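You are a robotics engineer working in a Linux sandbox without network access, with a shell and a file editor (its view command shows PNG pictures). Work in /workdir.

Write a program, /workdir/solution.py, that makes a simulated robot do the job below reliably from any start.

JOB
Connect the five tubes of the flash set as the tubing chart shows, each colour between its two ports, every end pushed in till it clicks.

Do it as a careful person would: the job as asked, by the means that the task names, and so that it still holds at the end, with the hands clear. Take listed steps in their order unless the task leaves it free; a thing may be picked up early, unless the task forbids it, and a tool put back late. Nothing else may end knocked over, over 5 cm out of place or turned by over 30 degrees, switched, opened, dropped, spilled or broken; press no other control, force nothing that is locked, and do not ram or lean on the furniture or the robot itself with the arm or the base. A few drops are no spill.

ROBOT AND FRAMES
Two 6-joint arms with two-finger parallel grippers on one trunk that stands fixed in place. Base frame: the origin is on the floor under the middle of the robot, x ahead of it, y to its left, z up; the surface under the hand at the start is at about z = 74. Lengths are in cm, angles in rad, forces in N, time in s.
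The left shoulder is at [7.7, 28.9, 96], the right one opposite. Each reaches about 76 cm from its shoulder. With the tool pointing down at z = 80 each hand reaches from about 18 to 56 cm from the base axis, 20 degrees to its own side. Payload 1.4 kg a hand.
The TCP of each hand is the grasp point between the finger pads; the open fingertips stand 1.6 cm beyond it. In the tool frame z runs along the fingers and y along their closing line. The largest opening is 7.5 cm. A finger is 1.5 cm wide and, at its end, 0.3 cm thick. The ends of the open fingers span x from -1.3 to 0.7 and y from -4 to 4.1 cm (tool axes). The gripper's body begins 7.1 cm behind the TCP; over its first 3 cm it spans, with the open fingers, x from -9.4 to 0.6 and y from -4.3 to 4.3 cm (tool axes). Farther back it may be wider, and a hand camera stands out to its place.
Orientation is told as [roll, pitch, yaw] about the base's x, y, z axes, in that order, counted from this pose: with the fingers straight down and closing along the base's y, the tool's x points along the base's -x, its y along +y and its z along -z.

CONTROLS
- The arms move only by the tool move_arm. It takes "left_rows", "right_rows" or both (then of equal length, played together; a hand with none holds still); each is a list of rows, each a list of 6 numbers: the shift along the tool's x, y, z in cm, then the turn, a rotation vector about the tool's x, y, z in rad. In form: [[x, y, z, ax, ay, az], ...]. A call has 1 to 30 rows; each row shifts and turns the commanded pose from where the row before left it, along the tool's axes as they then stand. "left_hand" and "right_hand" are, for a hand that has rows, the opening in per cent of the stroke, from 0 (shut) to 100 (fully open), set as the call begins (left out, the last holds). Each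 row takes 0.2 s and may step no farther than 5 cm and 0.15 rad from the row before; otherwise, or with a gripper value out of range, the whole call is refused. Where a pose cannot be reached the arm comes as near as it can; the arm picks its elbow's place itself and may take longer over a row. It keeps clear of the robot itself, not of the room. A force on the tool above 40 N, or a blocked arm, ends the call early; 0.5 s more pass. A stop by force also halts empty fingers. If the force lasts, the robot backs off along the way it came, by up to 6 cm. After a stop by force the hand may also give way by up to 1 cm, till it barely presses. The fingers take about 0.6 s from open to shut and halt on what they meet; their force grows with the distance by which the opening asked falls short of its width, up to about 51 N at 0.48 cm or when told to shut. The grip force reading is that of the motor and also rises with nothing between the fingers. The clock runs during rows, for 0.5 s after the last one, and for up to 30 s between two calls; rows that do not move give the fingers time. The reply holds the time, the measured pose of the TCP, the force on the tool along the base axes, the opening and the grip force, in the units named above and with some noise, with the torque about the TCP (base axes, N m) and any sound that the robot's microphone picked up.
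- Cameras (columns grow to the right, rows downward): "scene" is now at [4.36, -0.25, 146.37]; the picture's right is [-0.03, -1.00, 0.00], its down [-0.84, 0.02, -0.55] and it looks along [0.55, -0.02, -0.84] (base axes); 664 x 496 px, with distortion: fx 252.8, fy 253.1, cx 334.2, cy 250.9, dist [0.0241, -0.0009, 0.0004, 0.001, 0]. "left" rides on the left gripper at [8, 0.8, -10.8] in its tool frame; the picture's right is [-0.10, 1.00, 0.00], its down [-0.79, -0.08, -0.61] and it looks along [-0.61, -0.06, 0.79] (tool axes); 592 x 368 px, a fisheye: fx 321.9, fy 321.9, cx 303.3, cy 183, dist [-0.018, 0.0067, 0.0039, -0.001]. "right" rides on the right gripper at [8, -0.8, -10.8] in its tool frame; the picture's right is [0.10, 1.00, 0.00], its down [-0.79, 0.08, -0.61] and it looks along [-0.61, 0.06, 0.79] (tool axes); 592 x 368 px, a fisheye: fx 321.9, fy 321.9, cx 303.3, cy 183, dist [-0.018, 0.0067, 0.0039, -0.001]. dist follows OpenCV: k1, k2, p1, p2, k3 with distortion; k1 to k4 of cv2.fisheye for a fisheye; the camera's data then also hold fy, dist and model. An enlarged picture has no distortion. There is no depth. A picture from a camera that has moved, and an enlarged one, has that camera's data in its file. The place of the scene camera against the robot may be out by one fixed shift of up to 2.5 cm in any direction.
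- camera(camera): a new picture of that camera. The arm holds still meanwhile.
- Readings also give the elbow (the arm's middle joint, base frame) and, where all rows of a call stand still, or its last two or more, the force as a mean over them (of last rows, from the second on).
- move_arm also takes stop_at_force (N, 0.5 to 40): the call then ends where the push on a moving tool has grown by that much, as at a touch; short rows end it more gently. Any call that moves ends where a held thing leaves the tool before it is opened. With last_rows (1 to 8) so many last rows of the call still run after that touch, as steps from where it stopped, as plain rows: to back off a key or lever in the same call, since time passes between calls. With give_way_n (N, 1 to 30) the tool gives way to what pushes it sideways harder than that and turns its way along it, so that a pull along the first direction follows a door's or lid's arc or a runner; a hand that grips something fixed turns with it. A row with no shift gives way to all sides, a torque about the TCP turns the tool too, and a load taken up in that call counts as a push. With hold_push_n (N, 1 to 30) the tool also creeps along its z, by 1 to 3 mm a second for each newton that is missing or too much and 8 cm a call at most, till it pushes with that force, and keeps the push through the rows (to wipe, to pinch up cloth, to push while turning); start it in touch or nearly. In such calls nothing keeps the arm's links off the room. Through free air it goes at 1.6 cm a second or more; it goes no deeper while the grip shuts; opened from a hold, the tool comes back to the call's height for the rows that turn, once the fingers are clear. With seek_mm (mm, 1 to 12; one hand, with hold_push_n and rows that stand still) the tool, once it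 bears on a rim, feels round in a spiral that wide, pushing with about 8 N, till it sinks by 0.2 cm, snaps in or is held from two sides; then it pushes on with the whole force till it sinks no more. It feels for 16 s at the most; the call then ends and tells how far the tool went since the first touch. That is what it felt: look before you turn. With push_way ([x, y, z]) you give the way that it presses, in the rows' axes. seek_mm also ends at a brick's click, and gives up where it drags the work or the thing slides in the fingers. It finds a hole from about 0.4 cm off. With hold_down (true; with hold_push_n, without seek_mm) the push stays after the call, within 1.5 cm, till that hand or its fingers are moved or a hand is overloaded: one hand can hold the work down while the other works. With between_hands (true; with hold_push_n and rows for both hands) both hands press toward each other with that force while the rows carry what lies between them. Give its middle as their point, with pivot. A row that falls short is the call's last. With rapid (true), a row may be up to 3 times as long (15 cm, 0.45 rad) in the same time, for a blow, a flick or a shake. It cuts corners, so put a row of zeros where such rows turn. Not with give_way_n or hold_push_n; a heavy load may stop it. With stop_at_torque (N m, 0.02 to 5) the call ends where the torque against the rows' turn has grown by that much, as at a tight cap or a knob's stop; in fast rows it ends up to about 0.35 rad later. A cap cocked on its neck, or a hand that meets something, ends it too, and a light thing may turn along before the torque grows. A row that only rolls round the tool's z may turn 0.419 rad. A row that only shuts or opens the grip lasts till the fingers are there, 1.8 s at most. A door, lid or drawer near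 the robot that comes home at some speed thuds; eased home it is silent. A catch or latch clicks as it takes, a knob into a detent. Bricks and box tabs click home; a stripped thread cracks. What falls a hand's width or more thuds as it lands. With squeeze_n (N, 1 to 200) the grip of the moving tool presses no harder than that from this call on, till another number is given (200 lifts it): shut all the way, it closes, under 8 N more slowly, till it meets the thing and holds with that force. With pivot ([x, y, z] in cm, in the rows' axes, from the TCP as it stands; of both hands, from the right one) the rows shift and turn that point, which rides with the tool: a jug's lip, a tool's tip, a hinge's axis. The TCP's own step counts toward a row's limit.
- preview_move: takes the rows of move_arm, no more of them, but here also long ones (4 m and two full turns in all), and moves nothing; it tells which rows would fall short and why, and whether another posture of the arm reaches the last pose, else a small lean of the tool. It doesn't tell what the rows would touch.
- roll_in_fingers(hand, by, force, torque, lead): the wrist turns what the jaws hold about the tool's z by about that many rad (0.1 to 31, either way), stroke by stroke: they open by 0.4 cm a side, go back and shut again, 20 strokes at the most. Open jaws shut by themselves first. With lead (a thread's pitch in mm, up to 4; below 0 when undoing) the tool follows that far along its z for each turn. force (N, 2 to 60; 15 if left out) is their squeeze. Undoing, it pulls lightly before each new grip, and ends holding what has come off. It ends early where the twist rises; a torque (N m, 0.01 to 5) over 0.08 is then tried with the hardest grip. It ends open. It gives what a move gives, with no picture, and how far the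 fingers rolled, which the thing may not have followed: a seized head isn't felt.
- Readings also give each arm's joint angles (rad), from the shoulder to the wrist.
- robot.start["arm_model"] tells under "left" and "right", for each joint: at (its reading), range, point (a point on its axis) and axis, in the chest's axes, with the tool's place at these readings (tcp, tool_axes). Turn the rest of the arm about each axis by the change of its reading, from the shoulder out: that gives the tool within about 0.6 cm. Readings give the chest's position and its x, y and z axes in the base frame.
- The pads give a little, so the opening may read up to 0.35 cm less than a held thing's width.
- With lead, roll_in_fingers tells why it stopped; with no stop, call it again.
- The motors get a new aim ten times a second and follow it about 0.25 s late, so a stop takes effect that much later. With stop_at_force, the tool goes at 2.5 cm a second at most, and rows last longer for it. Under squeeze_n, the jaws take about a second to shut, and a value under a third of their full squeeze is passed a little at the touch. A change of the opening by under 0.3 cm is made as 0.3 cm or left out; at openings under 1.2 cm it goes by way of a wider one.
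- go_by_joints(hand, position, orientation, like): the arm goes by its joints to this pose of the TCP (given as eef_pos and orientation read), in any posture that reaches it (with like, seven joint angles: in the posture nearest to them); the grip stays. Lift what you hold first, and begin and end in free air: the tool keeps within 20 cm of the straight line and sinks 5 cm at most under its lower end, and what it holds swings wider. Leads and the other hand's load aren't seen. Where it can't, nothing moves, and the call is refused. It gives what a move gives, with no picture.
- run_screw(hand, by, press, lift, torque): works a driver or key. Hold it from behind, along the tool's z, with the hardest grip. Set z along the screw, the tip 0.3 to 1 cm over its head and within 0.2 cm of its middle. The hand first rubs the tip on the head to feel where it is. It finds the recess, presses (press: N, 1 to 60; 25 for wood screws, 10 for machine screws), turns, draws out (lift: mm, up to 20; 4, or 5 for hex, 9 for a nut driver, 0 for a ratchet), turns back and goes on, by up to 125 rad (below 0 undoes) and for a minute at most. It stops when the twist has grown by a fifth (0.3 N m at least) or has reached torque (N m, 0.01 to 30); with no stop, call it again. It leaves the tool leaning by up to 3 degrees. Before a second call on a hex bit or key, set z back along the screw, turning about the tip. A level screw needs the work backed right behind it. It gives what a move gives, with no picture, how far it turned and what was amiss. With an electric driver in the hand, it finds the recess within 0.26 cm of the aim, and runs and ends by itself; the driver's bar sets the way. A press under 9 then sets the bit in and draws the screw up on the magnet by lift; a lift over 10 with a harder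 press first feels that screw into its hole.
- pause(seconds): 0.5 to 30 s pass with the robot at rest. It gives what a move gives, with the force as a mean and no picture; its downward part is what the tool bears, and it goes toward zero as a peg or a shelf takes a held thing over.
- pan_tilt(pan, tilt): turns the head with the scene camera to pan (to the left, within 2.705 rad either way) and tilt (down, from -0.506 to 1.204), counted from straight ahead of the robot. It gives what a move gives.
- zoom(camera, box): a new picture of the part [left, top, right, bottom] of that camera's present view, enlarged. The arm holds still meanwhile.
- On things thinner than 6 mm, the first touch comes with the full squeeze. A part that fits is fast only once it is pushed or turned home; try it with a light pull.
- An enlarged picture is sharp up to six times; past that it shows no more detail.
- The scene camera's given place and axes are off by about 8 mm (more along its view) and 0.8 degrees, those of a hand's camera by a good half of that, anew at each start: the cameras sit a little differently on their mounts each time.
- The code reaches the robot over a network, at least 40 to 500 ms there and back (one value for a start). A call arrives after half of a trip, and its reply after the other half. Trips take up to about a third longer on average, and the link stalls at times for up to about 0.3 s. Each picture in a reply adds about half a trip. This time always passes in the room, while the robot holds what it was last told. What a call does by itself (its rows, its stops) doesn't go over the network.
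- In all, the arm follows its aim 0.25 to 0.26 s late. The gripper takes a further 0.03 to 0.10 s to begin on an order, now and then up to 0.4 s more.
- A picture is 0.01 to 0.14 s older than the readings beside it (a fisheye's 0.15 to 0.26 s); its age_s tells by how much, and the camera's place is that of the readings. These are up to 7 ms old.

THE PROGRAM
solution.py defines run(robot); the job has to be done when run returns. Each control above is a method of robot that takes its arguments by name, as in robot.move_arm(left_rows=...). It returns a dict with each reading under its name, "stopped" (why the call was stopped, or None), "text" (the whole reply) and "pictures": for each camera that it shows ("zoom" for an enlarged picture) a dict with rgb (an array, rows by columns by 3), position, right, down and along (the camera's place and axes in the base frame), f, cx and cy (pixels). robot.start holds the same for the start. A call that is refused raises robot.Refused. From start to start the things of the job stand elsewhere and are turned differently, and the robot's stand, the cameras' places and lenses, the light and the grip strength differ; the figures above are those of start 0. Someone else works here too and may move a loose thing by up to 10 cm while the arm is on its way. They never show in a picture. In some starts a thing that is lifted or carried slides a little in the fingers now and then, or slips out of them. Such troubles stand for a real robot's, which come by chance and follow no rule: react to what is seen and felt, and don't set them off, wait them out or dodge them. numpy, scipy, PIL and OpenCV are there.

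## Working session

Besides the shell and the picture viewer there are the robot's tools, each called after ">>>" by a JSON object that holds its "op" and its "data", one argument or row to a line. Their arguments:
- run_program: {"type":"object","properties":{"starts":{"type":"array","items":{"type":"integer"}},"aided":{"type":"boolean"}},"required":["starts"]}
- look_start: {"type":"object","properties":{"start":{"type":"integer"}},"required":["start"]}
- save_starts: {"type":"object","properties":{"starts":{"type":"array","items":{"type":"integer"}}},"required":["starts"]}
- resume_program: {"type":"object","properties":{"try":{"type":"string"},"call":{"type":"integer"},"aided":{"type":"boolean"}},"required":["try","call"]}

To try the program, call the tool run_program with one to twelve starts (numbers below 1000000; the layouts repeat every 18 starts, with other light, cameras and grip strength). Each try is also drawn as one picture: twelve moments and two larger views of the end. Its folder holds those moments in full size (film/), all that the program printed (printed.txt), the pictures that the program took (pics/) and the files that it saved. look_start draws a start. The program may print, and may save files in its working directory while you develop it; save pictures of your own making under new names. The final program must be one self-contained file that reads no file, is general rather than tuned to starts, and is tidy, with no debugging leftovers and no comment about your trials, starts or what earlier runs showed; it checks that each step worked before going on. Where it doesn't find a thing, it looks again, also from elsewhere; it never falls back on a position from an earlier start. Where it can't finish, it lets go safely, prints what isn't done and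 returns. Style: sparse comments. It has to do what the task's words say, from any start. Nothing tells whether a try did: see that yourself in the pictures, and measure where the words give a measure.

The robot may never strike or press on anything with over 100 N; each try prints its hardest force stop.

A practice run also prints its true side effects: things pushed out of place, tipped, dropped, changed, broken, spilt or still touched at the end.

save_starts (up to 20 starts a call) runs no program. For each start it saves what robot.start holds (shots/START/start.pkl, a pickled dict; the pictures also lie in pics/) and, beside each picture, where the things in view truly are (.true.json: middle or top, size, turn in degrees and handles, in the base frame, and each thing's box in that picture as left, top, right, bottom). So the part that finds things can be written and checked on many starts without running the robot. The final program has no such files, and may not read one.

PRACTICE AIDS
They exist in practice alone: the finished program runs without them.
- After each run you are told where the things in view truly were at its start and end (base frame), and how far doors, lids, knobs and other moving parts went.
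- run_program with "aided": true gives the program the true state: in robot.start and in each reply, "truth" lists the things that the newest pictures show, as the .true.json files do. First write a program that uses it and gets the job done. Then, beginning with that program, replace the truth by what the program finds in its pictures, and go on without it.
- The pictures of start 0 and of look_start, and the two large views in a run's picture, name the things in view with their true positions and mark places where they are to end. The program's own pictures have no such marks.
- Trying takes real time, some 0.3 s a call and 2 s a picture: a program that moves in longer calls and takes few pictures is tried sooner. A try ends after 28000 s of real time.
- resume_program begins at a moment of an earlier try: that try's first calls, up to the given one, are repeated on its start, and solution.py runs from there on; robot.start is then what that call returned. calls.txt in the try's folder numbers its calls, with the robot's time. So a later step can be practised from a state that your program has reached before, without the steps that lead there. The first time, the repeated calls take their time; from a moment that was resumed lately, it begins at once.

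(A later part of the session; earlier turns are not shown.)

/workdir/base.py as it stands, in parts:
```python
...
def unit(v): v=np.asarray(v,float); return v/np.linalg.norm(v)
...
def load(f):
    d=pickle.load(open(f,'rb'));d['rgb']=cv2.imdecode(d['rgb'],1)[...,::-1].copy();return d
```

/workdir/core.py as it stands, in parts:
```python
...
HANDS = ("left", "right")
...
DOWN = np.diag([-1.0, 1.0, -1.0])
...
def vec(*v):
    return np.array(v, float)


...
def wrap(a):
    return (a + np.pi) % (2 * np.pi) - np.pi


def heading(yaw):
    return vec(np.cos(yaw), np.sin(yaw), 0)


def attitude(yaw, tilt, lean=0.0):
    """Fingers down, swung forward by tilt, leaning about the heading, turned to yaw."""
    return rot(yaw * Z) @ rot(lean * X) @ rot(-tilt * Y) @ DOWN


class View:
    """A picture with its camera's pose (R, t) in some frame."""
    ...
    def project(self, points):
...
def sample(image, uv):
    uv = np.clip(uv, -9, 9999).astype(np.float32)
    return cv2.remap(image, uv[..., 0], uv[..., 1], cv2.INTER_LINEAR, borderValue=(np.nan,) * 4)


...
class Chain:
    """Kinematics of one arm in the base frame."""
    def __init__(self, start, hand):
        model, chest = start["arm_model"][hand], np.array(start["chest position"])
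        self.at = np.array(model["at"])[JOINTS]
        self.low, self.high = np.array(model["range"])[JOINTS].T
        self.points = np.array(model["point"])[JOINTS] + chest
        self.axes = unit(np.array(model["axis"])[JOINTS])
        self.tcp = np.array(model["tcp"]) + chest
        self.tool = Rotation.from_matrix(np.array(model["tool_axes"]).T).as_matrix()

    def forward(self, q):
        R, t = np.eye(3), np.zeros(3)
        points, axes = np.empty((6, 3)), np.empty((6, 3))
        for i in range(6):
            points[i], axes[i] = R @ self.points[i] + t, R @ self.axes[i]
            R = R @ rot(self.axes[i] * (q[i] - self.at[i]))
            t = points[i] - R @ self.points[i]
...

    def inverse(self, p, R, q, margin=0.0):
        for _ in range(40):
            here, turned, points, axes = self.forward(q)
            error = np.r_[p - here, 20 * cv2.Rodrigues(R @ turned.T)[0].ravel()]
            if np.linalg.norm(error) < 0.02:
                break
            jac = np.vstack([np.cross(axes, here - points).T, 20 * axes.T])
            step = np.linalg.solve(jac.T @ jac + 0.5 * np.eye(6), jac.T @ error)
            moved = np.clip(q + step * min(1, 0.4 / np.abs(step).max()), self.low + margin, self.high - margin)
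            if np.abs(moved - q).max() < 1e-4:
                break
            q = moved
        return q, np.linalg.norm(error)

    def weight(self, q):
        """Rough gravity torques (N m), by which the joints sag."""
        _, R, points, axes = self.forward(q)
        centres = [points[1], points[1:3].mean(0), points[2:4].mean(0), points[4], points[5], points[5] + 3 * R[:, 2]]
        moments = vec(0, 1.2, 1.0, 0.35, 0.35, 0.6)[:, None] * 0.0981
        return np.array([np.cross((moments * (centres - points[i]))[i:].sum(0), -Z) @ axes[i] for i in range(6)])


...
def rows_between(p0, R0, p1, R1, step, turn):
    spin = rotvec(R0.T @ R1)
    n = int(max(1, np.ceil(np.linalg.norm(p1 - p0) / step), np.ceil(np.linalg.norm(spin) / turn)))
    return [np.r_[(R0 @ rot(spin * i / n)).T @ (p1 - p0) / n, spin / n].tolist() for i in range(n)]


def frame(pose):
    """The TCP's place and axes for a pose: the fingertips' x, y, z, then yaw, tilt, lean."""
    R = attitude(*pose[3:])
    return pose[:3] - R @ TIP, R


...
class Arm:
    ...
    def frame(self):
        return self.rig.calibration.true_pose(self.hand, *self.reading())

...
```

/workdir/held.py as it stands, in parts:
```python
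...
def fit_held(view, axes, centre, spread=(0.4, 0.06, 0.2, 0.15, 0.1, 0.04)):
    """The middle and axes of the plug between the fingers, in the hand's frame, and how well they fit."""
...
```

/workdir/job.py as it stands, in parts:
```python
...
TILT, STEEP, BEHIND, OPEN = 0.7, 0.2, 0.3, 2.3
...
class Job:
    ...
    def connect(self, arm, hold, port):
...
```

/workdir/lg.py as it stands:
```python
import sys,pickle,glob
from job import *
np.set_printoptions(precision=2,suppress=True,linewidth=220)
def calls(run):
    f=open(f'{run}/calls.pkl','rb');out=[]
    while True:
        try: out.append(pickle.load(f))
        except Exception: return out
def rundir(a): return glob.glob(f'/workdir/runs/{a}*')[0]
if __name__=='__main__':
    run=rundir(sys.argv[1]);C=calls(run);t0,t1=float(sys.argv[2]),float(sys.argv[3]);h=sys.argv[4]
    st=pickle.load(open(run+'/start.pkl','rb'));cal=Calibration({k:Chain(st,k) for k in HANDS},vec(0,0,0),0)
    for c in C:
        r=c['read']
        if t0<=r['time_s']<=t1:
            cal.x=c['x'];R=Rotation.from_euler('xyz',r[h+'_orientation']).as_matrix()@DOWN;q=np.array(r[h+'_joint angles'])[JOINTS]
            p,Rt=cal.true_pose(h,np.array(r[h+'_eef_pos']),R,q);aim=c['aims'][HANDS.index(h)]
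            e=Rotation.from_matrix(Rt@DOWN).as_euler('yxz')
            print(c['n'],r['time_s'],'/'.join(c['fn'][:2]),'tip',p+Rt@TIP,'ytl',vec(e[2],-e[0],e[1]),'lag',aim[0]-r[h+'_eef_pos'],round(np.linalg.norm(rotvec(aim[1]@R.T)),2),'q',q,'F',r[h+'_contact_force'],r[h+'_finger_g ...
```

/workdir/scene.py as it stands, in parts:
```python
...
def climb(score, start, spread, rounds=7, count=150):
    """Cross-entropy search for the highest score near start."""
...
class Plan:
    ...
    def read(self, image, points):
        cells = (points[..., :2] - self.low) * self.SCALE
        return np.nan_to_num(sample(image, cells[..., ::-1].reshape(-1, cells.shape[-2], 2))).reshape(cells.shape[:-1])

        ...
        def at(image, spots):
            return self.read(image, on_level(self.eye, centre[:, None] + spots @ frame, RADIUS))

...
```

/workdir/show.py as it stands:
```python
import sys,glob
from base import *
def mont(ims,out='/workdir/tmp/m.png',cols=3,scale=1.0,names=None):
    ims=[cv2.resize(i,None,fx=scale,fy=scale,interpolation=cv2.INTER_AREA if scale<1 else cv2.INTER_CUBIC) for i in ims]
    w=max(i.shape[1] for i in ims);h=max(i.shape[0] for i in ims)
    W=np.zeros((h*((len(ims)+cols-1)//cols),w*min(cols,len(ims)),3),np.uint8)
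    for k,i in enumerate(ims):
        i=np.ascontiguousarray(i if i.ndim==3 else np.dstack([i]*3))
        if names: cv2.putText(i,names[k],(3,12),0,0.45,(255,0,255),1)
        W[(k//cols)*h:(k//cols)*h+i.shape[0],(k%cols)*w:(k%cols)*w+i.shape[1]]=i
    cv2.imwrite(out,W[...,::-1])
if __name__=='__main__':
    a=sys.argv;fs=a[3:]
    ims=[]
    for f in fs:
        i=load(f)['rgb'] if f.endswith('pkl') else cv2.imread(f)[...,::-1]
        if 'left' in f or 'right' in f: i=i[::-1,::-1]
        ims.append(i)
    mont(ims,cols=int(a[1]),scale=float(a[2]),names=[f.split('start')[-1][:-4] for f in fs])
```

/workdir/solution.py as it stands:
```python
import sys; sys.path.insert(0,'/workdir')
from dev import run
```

View /workdir/tmp/m.png

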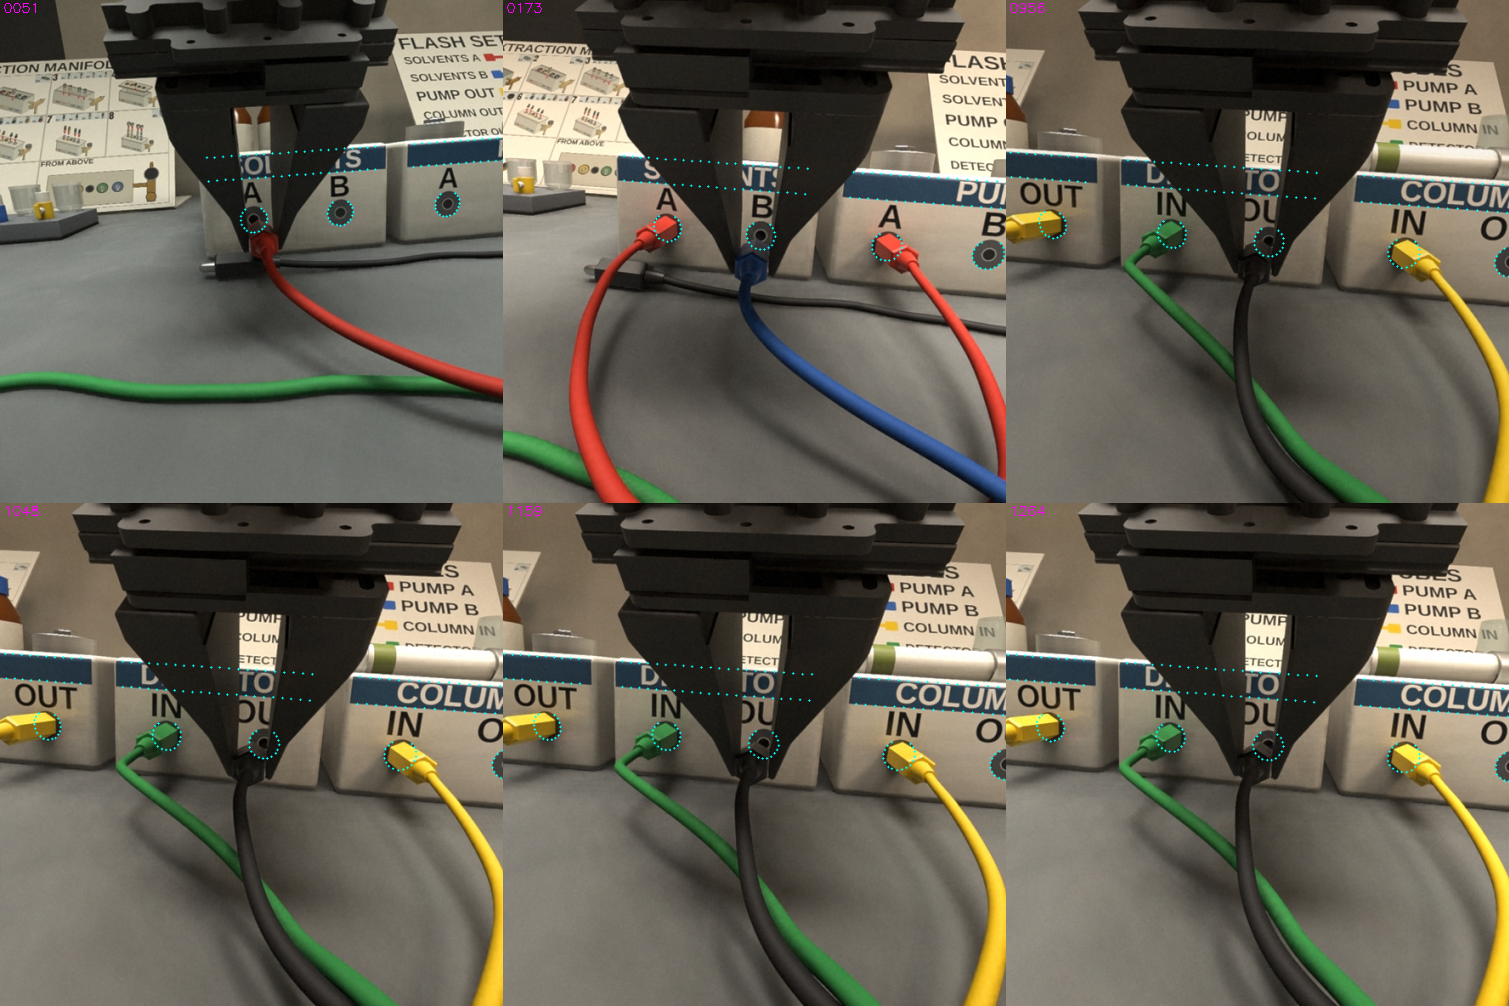

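```bash
cd /workdir; python - <<'E'
from lg import *
import json
run=rundir('009');C=calls(run)
st=pickle.load(open(run+'/start.pkl','rb'))
for h in HANDS:
    c=Chain(st,h);print(h,c.low,c.high);print(np.c_[c.at,c.points,c.axes],c.tcp)
for c in C:
    for k,v in c['read'].items():
        if 'out of reach' in k and c['name']=='move_arm':
            h=k.split()[0];print(c['n'],c['fn'][:2],k[:300],'|',str(v)[:300],c['read'][h+'_eef_pos'],np.array(c['read'][h+'_joint angles'])[JOINTS])
names={}
for s in range(18):
    d=json.load(open(glob.glob(f'/workdir/shots/{s}/pics/*scene*.true.json')[0]))
    for t in d['things']:
        if 'tube' not in t['name'] and s in(0,1): print(s,t['name'],t.get('centre'),t.get('size'),t.get('foot_top_z'))
E
```

```text
left [-2.58 -1.54  0.03 -1.54  0.03 -2.06] [3.02 2.06 3.05 1.54 3.11 2.06]
[[  0.75   6.01  30.    91.9    0.     0.    -1.  ]
 [  0.26   7.47  28.64  95.99   0.68   0.73   0.  ]
 [  1.48  12.43  24.02 121.51   0.68   0.73   0.  ]
 [  1.4   30.84   6.87 123.26   0.68   0.73   0.  ]
 [  1.57  33.75   4.17 115.87   0.73  -0.68   0.  ]
 [  0.75  30.88   6.86 112.33  -0.     0.     1.  ]] [26.53  6.85 99.21]
right [-2.58 -1.54  0.03 -1.54  0.03 -2.06] [3.02 2.06 3.05 1.54 3.11 2.06]
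[[  0.46   6.01 -30.    91.9    0.     0.     1.  ]
 [  0.14   7.8  -29.11  95.99  -0.45   0.89   0.  ]
 [  1.63  11.07 -27.47 122.14  -0.45   0.89   0.  ]
 [  1.37  33.62 -16.23 123.25  -0.45   0.89   0.  ]
 [  1.57  37.2  -14.44 115.88  -0.89  -0.45  -0.01]
 [  0.46  33.68 -16.18 112.32   0.     0.01  -1.  ]] [ 29.34 -16.08  99.2 ]
189 ['withdraw', 'run'] right hand out of reach, approached as far as the arm can | row 4 (row 4: the arm can't take that pose from this posture; short by 0.7 cm and 0.017 rad) [42.7, 17.94, 86.87] [1.01 1.27 0.33 1.06 2.09 0.84]
190 ['withdraw', 'run'] right hand out of reach, approached as far as the arm can | row 14 (row 14: the arm would meet the robot's body; short by 3.9 cm and 0.035 rad) [26.72, -30.83, 86.65] [-0.13 -0.41  2.62  0.5   1.52  0.25]
194 ['approach', 'take'] right hand out of reach, approached as far as the arm can | row 18 (row 18: joint 6 at its end (1 is at the shoulder); short by 0.5 cm and 0.052 rad) [47.76, 5.17, 82.34] [0.78 0.87 1.27 0.72 2.06 2.03]
198 ['withdraw', 'run'] right hand out of reach, approached as far as the arm can | row 1 (row 1: joint 6 at its end (1 is at the shoulder); short by 0.7 cm and 0.052 rad) [47.65, 5.35, 82.67] [0.77 0.89 1.21 0.8  2.02 2.05]
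199 ['withdraw', 'run'] right hand out of reach, approached as far as the arm can | row 8 (row 8: the arm would meet the robot's body; short by 2.9 cm and 0.017 rad) [26.17, -14.24, 77.48] [0.69 0.1  2.74 0.02 1.87 1.82]
241 ['withdraw', 'run'] left hand out of reach, approached as far as the arm can | row 6 (row 6: the arm can't take that pose from this posture; short by 1.1 cm and 0.052 rad) [41.39, -9.32, 91.97] [0.86 1.12 0.33 1.42 1.83 0.81]
246 ['approach', 'take'] right hand out of reach, approached as far as the arm can | row 9 (row 9: the arm can't take that pose from this posture; short by 0.4 cm and 0.0 rad) [46.95, -0.23, 82.52] [0.7  1.2  0.58 1.37 2.04 1.29]
```

```bash
cd /workdir; cp core.py tmp/core_v1.py; cp job.py tmp/job_v1.py; cp scene.py tmp/scene_v1.py
python - <<'E'
s=open('core.py').read()
a=s.index('    def inverse(self, p, R, q, margin=0.0):');b=s.index('    def weight(self, q):')
s=s[:a]+'''    def in_plane(self, v, bearing):
        """A vector as reach + i * height, in the upright plane of the arm."""
        return complex(v @ heading(bearing), v[2])

    def inverse(self, p, R):
        """The joint angles for a pose, with the elbow up, and the reach that is left over."""
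        wrist = p - self.hand * R[:, 2] - self.points[0]
        bearing = np.arctan2(wrist[1], wrist[0])
        shoulder, upper, fore, link = self.links
        pitch = np.angle(link / self.in_plane(R[:, 2], bearing))
        span = self.in_plane(wrist, bearing) - shoulder - link * np.exp(-1j * pitch)
        rise = np.arccos(np.clip((abs(upper)**2 + abs(span)**2 - abs(fore)**2) / (2 * abs(upper * span)), -1, 1))
        elbow = abs(upper) * np.exp(1j * (np.angle(span) + rise))
        turns = np.diff([0, np.angle(upper / elbow), np.angle(fore / (span - elbow)), pitch])
        across = heading(bearing + np.pi / 2)
        hinge, first = np.cross(R[:, 2], across) @ R, heading(self.bearing) @ self.tool
        roll = np.angle(complex(*first[:2]) / complex(*hinge[:2]))
        swivel = np.arcsin(R[:, 2] @ across) - np.arcsin(self.tool[:, 2] @ heading(self.bearing + np.pi / 2))
        change = np.r_[wrap(bearing - self.bearing), turns, swivel, roll]
        return wrap(self.at + self.senses * change), abs(upper) + abs(fore) - abs(span)

'''+s[b:]
s=s.replace('''        self.tool = Rotation.from_matrix(np.array(model["tool_axes"]).T).as_matrix()
''','''        self.tool = Rotation.from_matrix(np.array(model["tool_axes"]).T).as_matrix()
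        self.bearing = np.arctan2(-self.axes[1, 0], self.axes[1, 1])
        self.hand = (self.tcp - self.points[4]) @ self.tool[:, 2]
        corners = np.vstack([self.points[:4], self.tcp - self.hand * self.tool[:, 2]])
        self.links = [self.in_plane(v, self.bearing) for v in np.diff(corners, axis=0)]
        self.senses = np.sign([self.axes[0, 2], 1, 1, 1, self.axes[4] @ heading(self.bearing),
                               self.axes[5] @ self.tool[:, 2]])
''')
open('core.py','w').write(s)
E
python - <<'E'
import pickle,time
from core import *
np.set_printoptions(precision=3,suppress=True,linewidth=200)
rg=np.random.default_rng(0)
for s in range(18):
  st=pickle.load(open(f'shots/{s}/start.pkl','rb'));line=[]
  for h in HANDS:
    c=Chain(st,h);E=[];t0=time.time()
    for i in range(100):
        q=vec(rg.uniform(-1,1),rg.uniform(0,1.2),rg.uniform(.6,2.6),0,rg.uniform(.8,2.3),rg.uniform(-2,2));q[3]=np.pi-q[1]-q[2]-rg.uniform(-.3,.9)
        p,R=c.forward(q)[:2];q2,sl=c.inverse(p,R);E.append(np.abs(q2-q))
    line.append(np.max(E,0))
  print(s,*line,c.points[0],np.array(st['chest position']))
print(c.links,c.hand)
E
```

```text
0 [0.209 0.255 0.508 0.746 0.088 0.214] [0.213 0.265 0.492 0.697 0.088 0.222] [  5.99 -30.    91.91] [-0.01 -0.   96.  ]
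1 [0.298 0.266 0.446 0.716 0.119 0.399] [0.205 0.274 0.557 0.695 0.124 0.206] [  6.   -29.99  91.91] [-0.    0.01 96.  ]
2 [0.18  0.297 0.656 0.76  0.1   0.173] [0.202 0.236 0.459 0.739 0.11  0.209] [  6.01 -30.    91.92] [ 0.01  0.   96.01]
3 [0.219 0.257 0.482 0.661 0.103 0.221] [0.19  0.256 0.443 0.741 0.08  0.198] [  6.   -29.98  91.91] [ 0.    0.02 96.  ]
4 [0.191 0.251 0.559 0.659 0.096 0.22 ] [0.228 0.247 0.526 0.731 0.117 0.235] [  6.01 -30.    91.9 ] [ 0.01  0.   95.99]
5 [0.324 0.253 0.52  0.794 0.091 0.407] [0.178 0.243 0.499 0.772 0.111 0.195] [  6.   -30.02  91.9 ] [ 0.   -0.02 95.99]
6 [0.23  0.257 0.555 0.776 0.104 0.259] [0.18  0.253 0.417 0.674 0.097 0.186] [  6.   -30.01  91.9 ] [ 0.   -0.01 95.99]
7 [0.19  0.252 0.482 0.652 0.104 0.189] [0.183 0.241 0.402 0.746 0.117 0.19 ] [  6.   -29.99  91.9 ] [-0.    0.01 95.99]
8 [0.233 0.265 0.466 0.698 0.118 0.222] [0.213 0.269 0.476 0.667 0.093 0.222] [  6.02 -30.    91.9 ] [ 0.02  0.   95.99]
9 [0.214 0.278 0.471 0.681 0.088 0.225] [0.217 0.261 0.486 0.736 0.158 0.208] [  6.02 -30.    91.9 ] [ 0.02  0.   95.99]
10 [0.241 0.277 0.513 0.797 0.079 0.247] [0.205 0.229 0.452 0.784 0.112 0.217] [  6.   -30.01  91.9 ] [ 0.   -0.01 95.99]
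11 [0.219 0.327 0.706 0.719 0.091 0.23 ] [0.186 0.248 0.439 0.71  0.09  0.227] [  6.01 -29.99  91.91] [ 0.01  0.01 96.  ]
12 [0.271 0.331 0.735 0.724 0.1   0.324] [0.244 0.264 0.499 0.708 0.164 0.207] [  6.   -29.97  91.92] [ 0.    0.03 96.01]
13 [0.225 0.278 0.453 0.804 0.136 0.216] [0.184 0.264 0.449 0.747 0.115 0.204] [  6.   -30.    91.92] [ 0.   -0.   96.01]
14 [0.263 0.27  0.499 0.665 0.105 0.264] [0.194 0.257 0.444 0.698 0.094 0.204] [  6.01 -30.02  91.89] [ 0.01 -0.02 95.98]
15 [0.188 0.278 0.512 0.721 0.095 0.2  ] [0.201 0.283 0.53  0.763 0.087 0.211] [  5.98 -30.    91.9 ] [-0.02  0.   95.99]
16 [0.229 0.232 0.436 0.616 0.12  0.228] [0.209 0.296 0.595 0.7   0.096 0.202] [  6.01 -30.    91.9 ] [ 0.01  0.   95.99]
17 [0.174 0.239 0.409 0.735 0.09  0.189] [0.163 0.262 0.531 0.762 0.099 0.184] [  6.   -30.    91.92] [-0.   -0.   96.01]
[(1.9994493549373007+4.090000000000003j), (2.124735249294164+26.310000000000002j), (25.210388519303006+0.980000000000004j), (-3.870158814790093-7.404408193635291j)] 16.626363984660884
```

```bash
cd /workdir; python - <<'E'
s=open('core.py').read()
s=s.replace('''        self.hand = (self.tcp - self.points[4]) @ self.tool[:, 2]
        corners = np.vstack([self.points[:4], self.tcp - self.hand * self.tool[:, 2]])
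        self.links = [self.in_plane(v, self.bearing) for v in np.diff(corners, axis=0)]
''','''        wrist = self.points[5] + self.axes[5] * ((self.points[4] - self.points[5]) @ self.axes[5])
        self.wrist = (wrist - self.tcp) @ self.tool
        self.links = [self.in_plane(v, self.bearing) for v in np.diff([*self.points[:4], wrist], axis=0)]
''').replace("wrist = p - self.hand * R[:, 2] - self.points[0]","wrist = p + R @ self.wrist - self.points[0]")
open('core.py','w').write(s)
E
python - <<'E'
import pickle,time
from core import *
np.set_printoptions(precision=3,suppress=True,linewidth=200)
rg=np.random.default_rng(0)
for s in range(0,18,3):
  st=pickle.load(open(f'shots/{s}/start.pkl','rb'));line=[]
  for h in HANDS:
    c=Chain(st,h);E=[];t0=time.time()
    for i in range(100):
        q=vec(rg.uniform(-1,1),rg.uniform(0,1.2),rg.uniform(.6,2.6),0,rg.uniform(.8,2.3),rg.uniform(-2,2));q[3]=np.pi-q[1]-q[2]-rg.uniform(-.3,.9)
        p,R=c.forward(q)[:2];q2,sl=c.inverse(p,R);E.append(np.abs(q2-q))
    line.append(np.max(E,0))
  print(s,*line)
t0=time.time()
for i in range(1000): c.inverse(p,R)
print(c.links,c.wrist,time.time()-t0)
E
```

```text
0 [0.    0.    0.001 0.001 0.    0.   ] [0.    0.    0.001 0.001 0.    0.   ]
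3 [0. 0. 0. 0. 0. 0.] [0.    0.    0.001 0.001 0.    0.   ]
6 [0.    0.    0.    0.001 0.    0.   ] [0. 0. 0. 0. 0. 0.]
9 [0. 0. 0. 0. 0. 0.] [0. 0. 0. 0. 0. 0.]
12 [0.    0.001 0.001 0.001 0.    0.   ] [0. 0. 0. 0. 0. 0.]
15 [0.    0.001 0.002 0.002 0.    0.   ] [0.    0.001 0.001 0.001 0.    0.   ]
[(2.0033970509983545+4.090000000000003j), (7.924541579305477+25.179999999999993j), (25.136802918185456+2.0900000000000034j), (0.01672939975375482-7.4061941037929415j)] [ -4.398   0.008 -16.625] 0.1190187931060791
```

```bash
cd /workdir; cat > exp9.py <<'E'
from core import *
import pickle
def run(robot):
    st=robot.start;rg=np.random.default_rng(1);out=[]
    c=Chain(st,'right')
    p0=np.array(st['right_eef_pos']);R0=Rotation.from_euler('xyz',st['right_orientation']).as_matrix()@DOWN
    pl=np.array(st['left_eef_pos']);Rl=Rotation.from_euler('xyz',st['left_orientation']).as_matrix()@DOWN
    robot.move_arm(left_rows=rows_between(pl,Rl,vec(22,53,101),attitude(0.5,0),4,0.13))
    while len(out)<260:
        pose=vec(rg.uniform(29,43),rg.uniform(-55,10),74,rg.uniform(-2.2,2.2),rg.choice([0.2,0.7]),0)
        p,R=frame(pose);q,sl=c.inverse(p,R)
        if sl<1 or (q<c.low+.05).any() or (q>c.high-.05).any(): continue
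        W=p+R@c.wrist
        if W[0]>31: continue
        hi=p+vec(8,0,14)
        if c.inverse(hi,R)[1]<1: continue
        rows=rows_between(p0,R0,hi,R,30,0.8)+rows_between(hi,R,p+vec(8,0,0),R,30,1)+rows_between(p+vec(8,0,0),R,p,R,1,1)
        r=robot.preview_move(right_rows=rows)
        out.append((pose,q,len(rows),r['text']))
        if len(out)<4: print({k:v for k,v in r.items() if k!='pictures'})
    pickle.dump((out,{k:v for k,v in st.items() if k!='pictures'}),open('prev.pkl','wb'))
E
echo "import sys; sys.path.insert(0,'/workdir'); from exp9 import run" > solution.py
```

```text
(no output)
```

>>> {"op": "run_program", "data": {
  "starts": [4],
  "aided": true
}}

```text
start 4: the program ran to its end; ended at 96 s after 261 calls; force stops 0; side effects: none; picture: runs/010_start4/film.png
truly, at the start (base frame, cm): red tube middle [41.5, 18.9, 74.3]; red tube end middle [42.3, 34.9, 74.6], turned 176.0 degrees; red tube end middle [40.7, 2.9, 74.6], turned 177.0 degrees; blue tube middle [35.6, -31.5, 74.3]; blue tube end middle [36.8, -15.6, 74.6], turned 176.0 degrees; blue tube end middle [34.5, -47.5, 74.6], turned 176.0 degrees; yellow tube middle [39.7, -25.7, 74.3]; yellow tube end middle [40.5, -6.0, 74.6], turned 178.0 degrees; yellow tube end middle [39.0, -45.4, 74.6], turned 178.0 degrees; green tube middle [36.6, 22.3, 74.3]; green tube end middle [38.3, 41.1, 74.6], turned 175.0 degrees; green tube end middle [35.0, 3.4, 74.6], turned 174.0 degrees; black tube middle [44.1, 2.7, 74.3]; black tube end middle [45.6, 22.9, 74.6], turned 176.0 degrees; black tube end middle [42.6, -17.4, 74.6], turned 175.0 degrees
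truly, at the end (base frame, cm): red tube middle [41.5, 18.9, 74.3]; red tube end middle [42.3, 34.9, 74.6], turned 176.0 degrees; red tube end middle [40.7, 2.9, 74.6], turned 177.0 degrees; blue tube middle [35.6, -31.5, 74.3]; blue tube end middle [36.8, -15.6, 74.6], turned 176.0 degrees; blue tube end middle [34.5, -47.5, 74.6], turned 176.0 degrees; yellow tube middle [39.7, -25.7, 74.3]; yellow tube end middle [40.5, -6.0, 74.6], turned 178.0 degrees; yellow tube end middle [39.0, -45.4, 74.6], turned 178.0 degrees; green tube middle [36.6, 22.3, 74.3]; green tube end middle [38.3, 41.1, 74.6], turned 175.0 degrees; green tube end middle [35.0, 3.4, 74.6], turned 174.0 degrees; black tube middle [44.1, 2.7, 74.3]; black tube end middle [45.6, 22.9, 74.6], turned 176.0 degrees; black tube end middle [42.6, -17.4, 74.6], turned 175.0 degrees; vacuum gauge middle [53.0, 60.0, 75.4], turned -90.0 degrees
 60.0, 75.4], 'size': [4.0, 4.0, 2.8], 'yaw': -90.0, 'tilt': 0, 'foot_top_z': [74.0, 76.8]}]}
{'stopped': None, 'text': 'every row is in reach', 'every row is in reach': '', 'truth': [{'name': 'red tube', 'centre': [41.5, 18.9, 74.3], 'corners': [[42.2, 32.8, 74.6], [42.2, 32.8, 74.6], [40.8, 5.0, 74.6], [40.8, 5.0, 74.6]], 'top_z': 74.6}, {'name': 'red tube end', 'centre': [42.3, 34.9, 74.6], 'size': [1.3, 1.5, 4.5], 'yaw': 176.0, 'tilt': 90, 'foot_top_z': [74.0, 75.3]}, {'name': 'red tube end', 'centre': [40.7, 2.9, 74.6], 'size': [1.3, 1.5, 4.5], 'yaw': 177.0, 'tilt': 90, 'foot_top_z': [74.0, 75.3]}, {'name': 'blue tube', 'centre': [35.6, -31.5, 74.3], 'corners': [[36.6, -17.7, 74.6], [36.6, -17.7, 74.6], [34.6, -45.3, 74.6], [34.6, -45.3, 74.6]], 'top_z': 74.6}, {'name': 'blue tube end', 'centre': [36.8, -15.6, 74.6], 'size': [1.3, 1.5, 4.5], 'yaw': 176.0, 'tilt':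 90, 'foot_top_z': [74.0, 75.3]}, {'name': 'blue tube end', 'centre': [34.5, -47.5, 74.6], 'size': [1.3, 1.5, 4.5], 'yaw': 176.0, 'tilt': 90, 'foot_top_z': [74.0, 75.3]}, {'name': 'yellow tube', 'centre': [39.7, -25.7, 74.3], 'corners': [[40.4, -8.1, 74.6], [40.4, -8.1, 74.6], [39.1, -43.3, 74.6], [39.1, -43.3, 74.6]], 'top_z': 74.6}, {'name': 'yellow tube end', 'centre': [40.5, -6.0, 74.6], 'size': [1.3, 1.5, 4.5], 'yaw': 178.0, 'tilt': 90, 'foot_top_z': [74.0, 75.3]}, {'name': 'yellow tube end', 'centre': [39.0, -45.4, 74.6], 'size': [1.3, 1.5, 4.5], 'yaw': 178.0, 'tilt': 90, 'foot_top_z': [74.0, 75.3]}, {'name': 'green tube', 'centre': [36.6, 22.3, 74.3], 'corners': [[38.1, 39.0, 74.6], [38.1, 39.0, 74.6], [35.2, 5.5, 74.6], [35.2, 5.5, 74.6]], 'top_z': 74.6}, {'name': 'green tube end', 'centre': [38.3, 41.1, 74.6], 'size': [1.3, 1.5, 4.5], 'yaw': 175.0, 'tilt': 90, 'foot_top_z': [74.0, 75.3]}, {'name': 'green tube end', 'centre': [35.0, 3.4, 74.6], 'size': [1.3, 1.5, 4.5], 'yaw': 174.0, 'tilt': 90, 'foot_top_z': [74.0, 75.3]}, {'name': 'black tube', 'centre': [44.1, 2.7, 74.3], 'corners': [[45.4, 20.8, 74.6], [45.4, 20.8, 74.6], [42.8, -15.3, 74.6], [42.8, -15.3, 74.6]], 'top_z': 74.6}, {'name': 'black tube end', 'centre': [45.6, 22.9, 74.6], 'size': [1.3, 1.5, 4.5], 'yaw': 176.0, 'tilt': 90, 'foot_top_z': [74.0, 75.3]}, {'name': 'black tube end', 'centre': [42.6, -17.4, 74.6], 'size': [1.3, 1.5, 4.5], 'yaw': 175.0, 'tilt': 90, 'foot_top_z': [74.0, 75.3]}, {'name': 'vacuum gauge', 'centre': [53.0, 60.0, 75.4], 'size': [4.0, 4.0, 2.8], 'yaw': -90.0, 'tilt': 0, 'foot_top_z': [74.0, 76.8]}]}
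```

```bash
cd /workdir; cat > t16.py <<'E'
from core import *
import pickle,re
np.set_printoptions(precision=2,suppress=True,linewidth=200)
out,st=pickle.load(open('runs/010_start4/prev.pkl','rb'));c=Chain(st,'right')
rows=[]
for pose,q,n,t in out:
    bad='every row' not in t
    p,R,P,A=c.forward(q)
    cam=p+R@vec(8,-.8,-10.8)
    rows.append((bad,pose,q,P[3],P[4],p+R@c.wrist,cam,n,t))
print(sum(r[0] for r in rows),len(rows))
B=[r for r in rows if r[0]]
for r in sorted(B,key=lambda r:-r[3][0])[:16]: print(r[1][[0,1,3,4]],'q',r[2],'J4',r[3],'cam',r[6],r[7],r[8][:90])
print('ok')
for r in sorted([r for r in rows if not r[0]],key=lambda r:r[3][0])[:10]: print(r[1][[0,1,3,4]],'q',r[2],'J4',r[3],'cam',r[6])
im=np.full((600,1500,3),255,np.uint8)
for r in rows:
    col=(0,0,255) if r[0] else (0,160,0)
    cv2.circle(im,(int(250-(r[3][1]+25)*7),int(600-r[3][0]*15)),3,col,-1)
    cv2.circle(im,(int(750-(r[6][1]+25)*5),int(600-r[6][0]*12)),3,col,-1)
    cv2.circle(im,(int(1050+(r[2][1]+.3)*300),int(600-(r[2][2]-1.8)*450)),3,col,-1)
cv2.imwrite('tmp/m.png',im)
E
python t16.py
```

```text
20 260
[ 29.95 -17.84  -0.63   0.7 ] q [0.77 0.36 2.53 0.11 2.26 1.35] J4 [ 22.79 -13.89  98.49] cam [ 18.47 -10.41  78.72] 12 right hand would fall short: row 12 (row 12: the arm would meet the robot's body; short by
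[31.88  1.73  0.    0.7 ] q [1.06 0.63 2.06 0.06 2.16 0.93] J4 [22.55 -0.77 97.99] cam [18.23  0.9  78.72] 10 right hand would fall short: row 10 (row 10: the arm would meet the robot's body; short by
[29.37  9.49 -0.42  0.7 ] q [1.21 0.98 1.33 0.88 2.27 1.65] J4 [22.27 13.1  98.55] cam [16.59 14.37 78.72] 11 right hand would fall short: row 9, 10, 11 (row 9: the arm would meet the robot's body; sh
[30.97  3.12  0.3   0.7 ] q [ 1.06  0.59  2.17 -0.17  2.03  0.62] J4 [21.5  -2.62 97.47] cam [18.18 -1.71 78.72] 10 right hand would fall short: row 10 (row 10: the arm would meet the robot's body; short by
[ 29.77 -19.7   -0.51   0.7 ] q [ 0.7   0.29  2.67 -0.11  2.22  1.11] J4 [ 21.21 -17.23  98.25] cam [ 17.45 -13.77  78.72] 11 right hand would fall short: row 10, 11 (row 10: the arm would meet the robot's body; shor
[29.67  6.6  -0.07  0.7 ] q [1.17 0.74 1.82 0.31 2.22 1.14] J4 [20.99  5.31 98.3 ] cam [16.    6.72 78.72] 11 right hand would fall short: row 9, 10, 11 (row 9: the arm would meet the robot's body; sh
[30.05  7.59  0.18  0.7 ] q [1.15 0.7  1.92 0.08 2.13 0.84] J4 [20.95  3.31 97.85] cam [16.76  4.42 78.72] 10 right hand would fall short: row 9, 10 (row 9: the arm would meet the robot's body; short 
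[29.39  2.76 -0.17  0.7 ] q [1.14 0.67 1.94 0.31 2.24 1.24] J4 [20.93  2.66 98.4 ] cam [15.8   4.27 78.72] 10 right hand would fall short: row 8, 9, 10 (row 8: the arm would meet the robot's body; sho
[31.12 -5.82  0.36  0.7 ] q [ 0.88  0.42  2.53 -0.44  1.9   0.42] J4 [ 20.92 -11.95  97.14] cam [ 18.61 -11.33  78.71] 11 right hand would fall short: row 11 (row 11: the arm would meet the robot's body; short by
[ 30.36 -18.97  -0.36   0.7 ] q [ 0.68  0.28  2.71 -0.26  2.16  0.92] J4 [ 20.69 -18.04  97.97] cam [ 17.3  -14.95  78.72] 10 right hand would fall short: row 9, 10 (row 9: the arm would meet the robot's body; short 
[ 30.66 -14.71  -0.13   0.7 ] q [ 0.77  0.32  2.67 -0.33  2.1   0.77] J4 [ 20.35 -16.06  97.72] cam [ 17.03 -13.71  78.72] 10 right hand would fall short: row 9, 10 (row 9: the arm would meet the robot's body; short 
[ 29.63 -12.82  -0.13   0.7 ] q [ 0.86  0.34  2.63 -0.26  2.14  0.85] J4 [ 19.72 -14.19  97.87] cam [ 15.99 -11.89  78.72] 10 right hand would fall short: row 8, 9, 10 (row 8: the arm would meet the robot's body; sho
[ 31.43 -41.91  -0.2    0.7 ] q [-0.53  0.28  2.84 -0.66  1.36 -0.25] J4 [ 19.69 -37.98  96.95] cam [ 17.91 -39.94  78.71] 10 right hand would fall short: row 10 (row 10: the arm would meet the robot's body; short by
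[ 31.1  -41.37   0.01   0.7 ] q [-0.59  0.28  2.82 -0.56  1.2  -0.48] J4 [ 19.65 -39.09  97.23] cam [ 17.46 -42.29  78.71] 10 right hand would fall short: row 10 (row 10: the arm would meet the robot's body; short by
[ 30.58 -21.35  -0.21   0.7 ] q [ 0.55  0.25  2.84 -0.49  2.03  0.63] J4 [ 19.55 -21.69  97.48] cam [ 17.07 -19.25  78.72] 10 right hand would fall short: row 9, 10 (row 9: the arm would meet the robot's body; short 
[ 30.13 -27.35  -0.34   0.7 ] q [ 0.31  0.21  2.94 -0.59  1.97  0.53] J4 [ 18.75 -25.93  97.31] cam [ 17.02 -23.49  78.71] 10 right hand would fall short: row 9, 10 (row 9: the arm would meet the robot's body; short 
ok
[ 29.74 -14.56   0.57   0.7 ] q [ 0.58  0.29  2.85 -0.7   1.58  0.01] J4 [ 19.06 -21.43  96.82] cam [ 18.65 -22.55  78.71]
[ 30.66 -18.49   0.47   0.7 ] q [ 0.42  0.27  2.89 -0.72  1.54 -0.04] J4 [ 19.26 -24.05  96.83] cam [ 18.87 -25.4   78.71]
[ 32.16 -35.4   -0.08   0.7 ] q [-0.25  0.26  2.91 -0.72  1.46 -0.13] J4 [ 19.69 -33.57  96.86] cam [ 18.5  -35.09  78.71]
[ 31.27 -25.57   0.49   0.7 ] q [ 0.04  0.24  2.92 -0.67  1.29 -0.35] J4 [ 19.81 -29.47  97.06] cam [ 19.6  -32.69  78.71]
[ 32.33 -30.69  -0.18   0.7 ] q [ 0.04  0.25  2.92 -0.72  1.71  0.17] J4 [ 19.84 -29.44  96.88] cam [ 18.77 -28.99  78.71]
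[ 29.5  -54.4   -0.59   0.7 ] q [-0.87  0.4   2.61 -0.54  1.39 -0.22] J4 [ 19.9  -46.46  96.92] cam [ 17.7  -47.52  78.71]
[ 32.31 -21.23   0.13   0.7 ] q [ 0.4   0.28  2.86 -0.68  1.74  0.2 ] J4 [ 20.15 -24.09  96.9 ] cam [ 18.9  -23.84  78.71]
[ 30.37 -11.95   0.65   0.7 ] q [ 0.64  0.33  2.77 -0.65  1.56 -0.01] J4 [ 20.2  -19.55  96.82] cam [ 19.95 -20.8   78.71]
[ 31.92 -34.29   0.27   0.7 ] q [-0.34  0.25  2.87 -0.58  1.2  -0.49] J4 [ 20.3  -35.    97.25] cam [ 18.98 -38.68  78.71]
[ 31.09 -17.77   0.63   0.7 ] q [ 0.38  0.28  2.85 -0.68  1.41 -0.19] J4 [ 20.36 -24.22  96.9 ] cam [ 20.57 -26.5   78.71]
```

View /workdir/tmp/m.png

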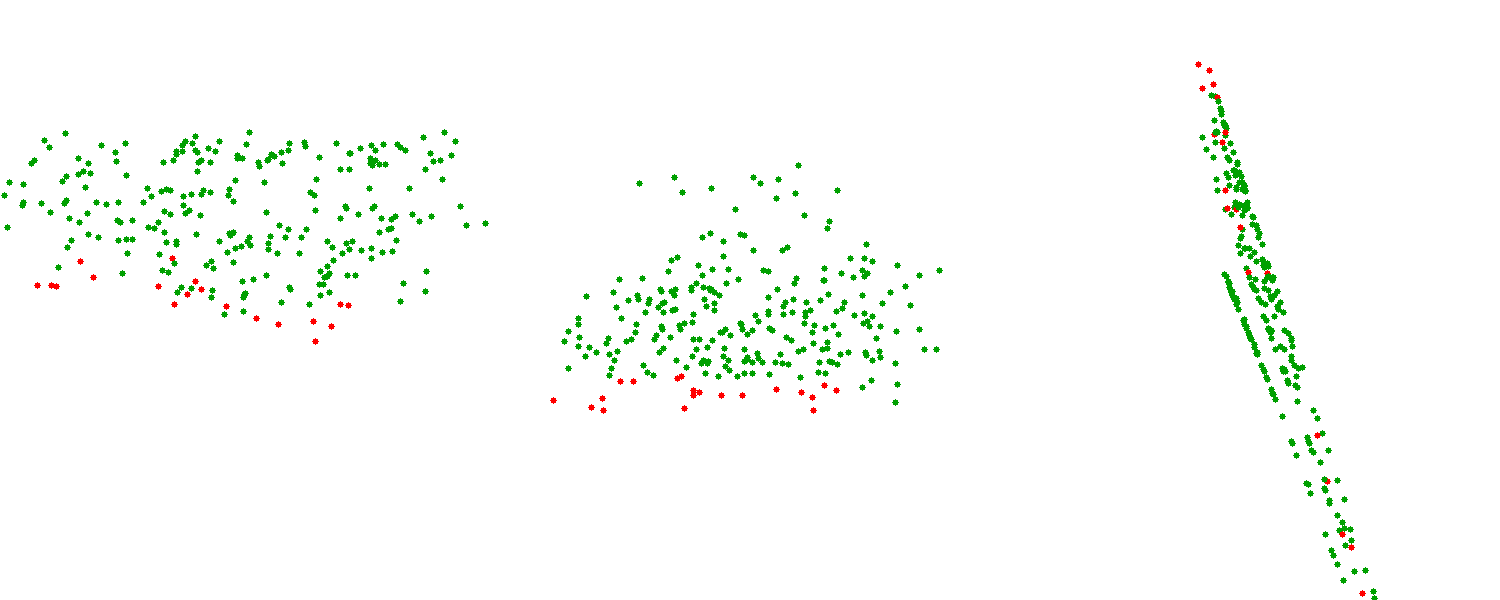

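```bash
cd /workdir; cat > t17.py <<'E'
import glob,sys,time
from job import *
import held
from base import load
from scipy.optimize import minimize
np.set_printoptions(precision=3,suppress=True,linewidth=220)
fs=sorted(glob.glob(f'/workdir/runs/009*/k/*connect.pkl'))
D=[(f,load(f)) for f in fs];D=[(f,d) for f,d in D if d['f']>1500 and f.split('/')[-1][:4] in('0052','0083','0114','0174','0187','0227','0832','0957','1049','1160','1265','0530')]
def model(d):
    ch,ri,b0,b1,bl=d
    a=np.arange(7)*np.pi/3;corner=np.c_[0*a,np.sin(a),np.cos(a)];flat=unit(corner[:-1]+corner[1:]);e=[]
    for k in range(6):
        for s in np.linspace(0.1,0.9,6):
            spot,way=(1-s)*corner[k]+s*corner[k+1],corner[k+1]-corner[k]
            e+=[(0.75*spot+ch*X,way,flat[k],flat[k]),(0.75*spot-ch*X,way,flat[k],-X),(ri*spot-1.3*X,way,-X,-X)]
        e+=[(0.75*corner[k]+u*X,X,flat[k-1],flat[k]) for u in(-.7,0,.7)]
    for b in np.linspace(-1.9,1.9,14):
        out=vec(0,np.sin(b),np.cos(b))
        e+=[(r*out+u*X,np.cross(X,out),-X,-X) for u,r in((-1.3,b0),(-bl,b1))]
    return [np.array(p) for p in zip(*e)]
axes=attitude(0,0.7).T;c=TIP+axes@vec(BEHIND,0,0.5)
S=[]
for f,d in D:
    v=View(d).at(*d['mount']);x=held.fit_held(v,axes,c)[3]
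    sm=cv2.GaussianBlur(np.log(v.rgb.astype(np.float32)+12),(0,0),1.3);gx,gy=[cv2.Sobel(sm,-1,*k)/8 for k in((1,0),(0,1))]
    T=np.dstack([(gx*gx).sum(2),(gx*gy).sum(2),(gy*gy).sum(2)]);fl=4*np.median(T[...,0]+T[...,2])
    S.append([v,x,cv2.GaussianBlur(T/(T[...,:1]+T[...,2:]+fl),(0,0),1.8),d['rgb']])
def score(v,T,E,x):
    m=c+x[:,:3]@axes.T;R=axes@Rotation.from_euler('xyz',x[:,3:]).as_matrix()
    sp=m[:,None]+E[0]@R.transpose(0,2,1);uv=v.project(sp)
    dx,dy=unit(v.project(sp+0.01*E[1]@R.transpose(0,2,1))-uv).transpose(2,0,1)
    xx,xy,yy=np.nan_to_num(sample(T,uv)).transpose(2,0,1);ac=xx*dy*dy-2*xy*dx*dy+yy*dx*dx
    eye=((v.t-m)[:,None]@R)-E[0];sh=np.maximum((eye*E[2]).sum(-1),(eye*E[3]).sum(-1))>0
    return (sh*(2*ac-xx-yy)/(xx+yy+.5)).sum(1)/100
d=vec(1.22,.67,.48,.33,2.3)
for it in range(4):
    for j,rng in enumerate((np.arange(1.1,1.3,.02),np.arange(.6,.72,.01),np.arange(.42,.56,.01),np.arange(.27,.4,.01),np.arange(1.9,2.5,.04))):
        vals=[]
        for a in rng:
            dd=d.copy();dd[j]=a;E=model(dd);vals.append(sum(score(v,T,E,x[None])[0] for v,x,T,_ in S))
        d[j]=rng[np.argmax(vals)]
        if it==3: print(j,np.array(vals).round(2))
    E=model(d)
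    for s in S: s[1],val=climb(lambda x:score(s[0],s[2],E,x),s[1],(.08,.01,.03,.02,.02,.01),6,200)
    print(d,max(vals)/len(S))
for s in S: print(s[1][:3],np.degrees(s[1][3:]).round(1))
# average picture of the rear, rectified on the plane of the rear face and of the boot's end
from show import mont
ims=[]
for v,x,T,rgb in S[:6]:
    m=c+x[:3]@axes.T;R=axes@Rotation.from_euler('xyz',x[3:]).as_matrix()
    im=np.clip(rgb*1.5,0,255).astype(np.uint8);im=cv2.resize(im,None,fx=2,fy=2)
    eye=(v.t-m)@R-E[0];sh=np.maximum((eye*E[2]).sum(1),(eye*E[3]).sum(1))>0
    for u in v.project(m+E[0][sh]@R.T): cv2.circle(im,tuple(int(round(2*a+.5)) for a in u),2,(0,255,255),-1)
    ims.append(im[::-1,::-1][330:920,350:850])
mont(ims,cols=3,scale=0.9)
E
python t17.py
```

```text
[1.2  0.66 0.45 0.31 2.26] 0.5622554051406866
[1.18 0.66 0.45 0.3  2.22] 0.5817911387463574
[1.18 0.66 0.45 0.3  2.22] 0.5833958721206163
0 [6.65 6.79 6.9  6.97 7.   6.98 6.9  6.78 6.61 6.42]
1 [5.14 5.32 5.71 6.23 6.71 6.98 7.   6.79 6.43 6.12 6.01 6.1 ]
2 [6.66 6.81 6.95 7.   6.92 6.75 6.54 6.38 6.31 6.28 6.27 6.29 6.37 6.5  6.64]
3 [6.65 6.83 6.97 7.   6.89 6.69 6.47 6.31 6.24 6.22 6.22 6.21 6.2 ]
4 [6.38 6.41 6.45 6.5  6.56 6.66 6.81 6.95 7.   6.93 6.8  6.7  6.63 6.59 6.59 6.59]
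[1.18 0.66 0.45 0.3  2.22] 0.5833909271498519
[ 0.134 -0.037 -0.027] [-1.5 -0.4 -0.4]
[ 0.173 -0.027 -0.043] [-0.7  0.9 -1.1]
[ 0.071  0.039 -0.029] [-1.2 -0.2  0.2]
[ 0.027  0.041 -0.014] [0.1 1.3 0.3]
[-0.026  0.037  0.001] [-0.5  1.3  0.1]
[ 0.022 -0.034 -0.034] [-1.1 -0.2 -0.8]
[-0.16   0.047  0.157] [-3.8  9.1 -0.3]
[-0.169  0.044 -0.052] [ 0.1  0.2 -0.6]
[ 0.092  0.036 -0.085] [1.9 2.2 0.3]
[-0.042  0.039  0.055] [0.4 5.7 0.3]
[-0.019  0.049  0.085] [-0.5  7.2  0.5]
[0.096 0.046 0.063] [ 0.4  6.8 -0.3]
```

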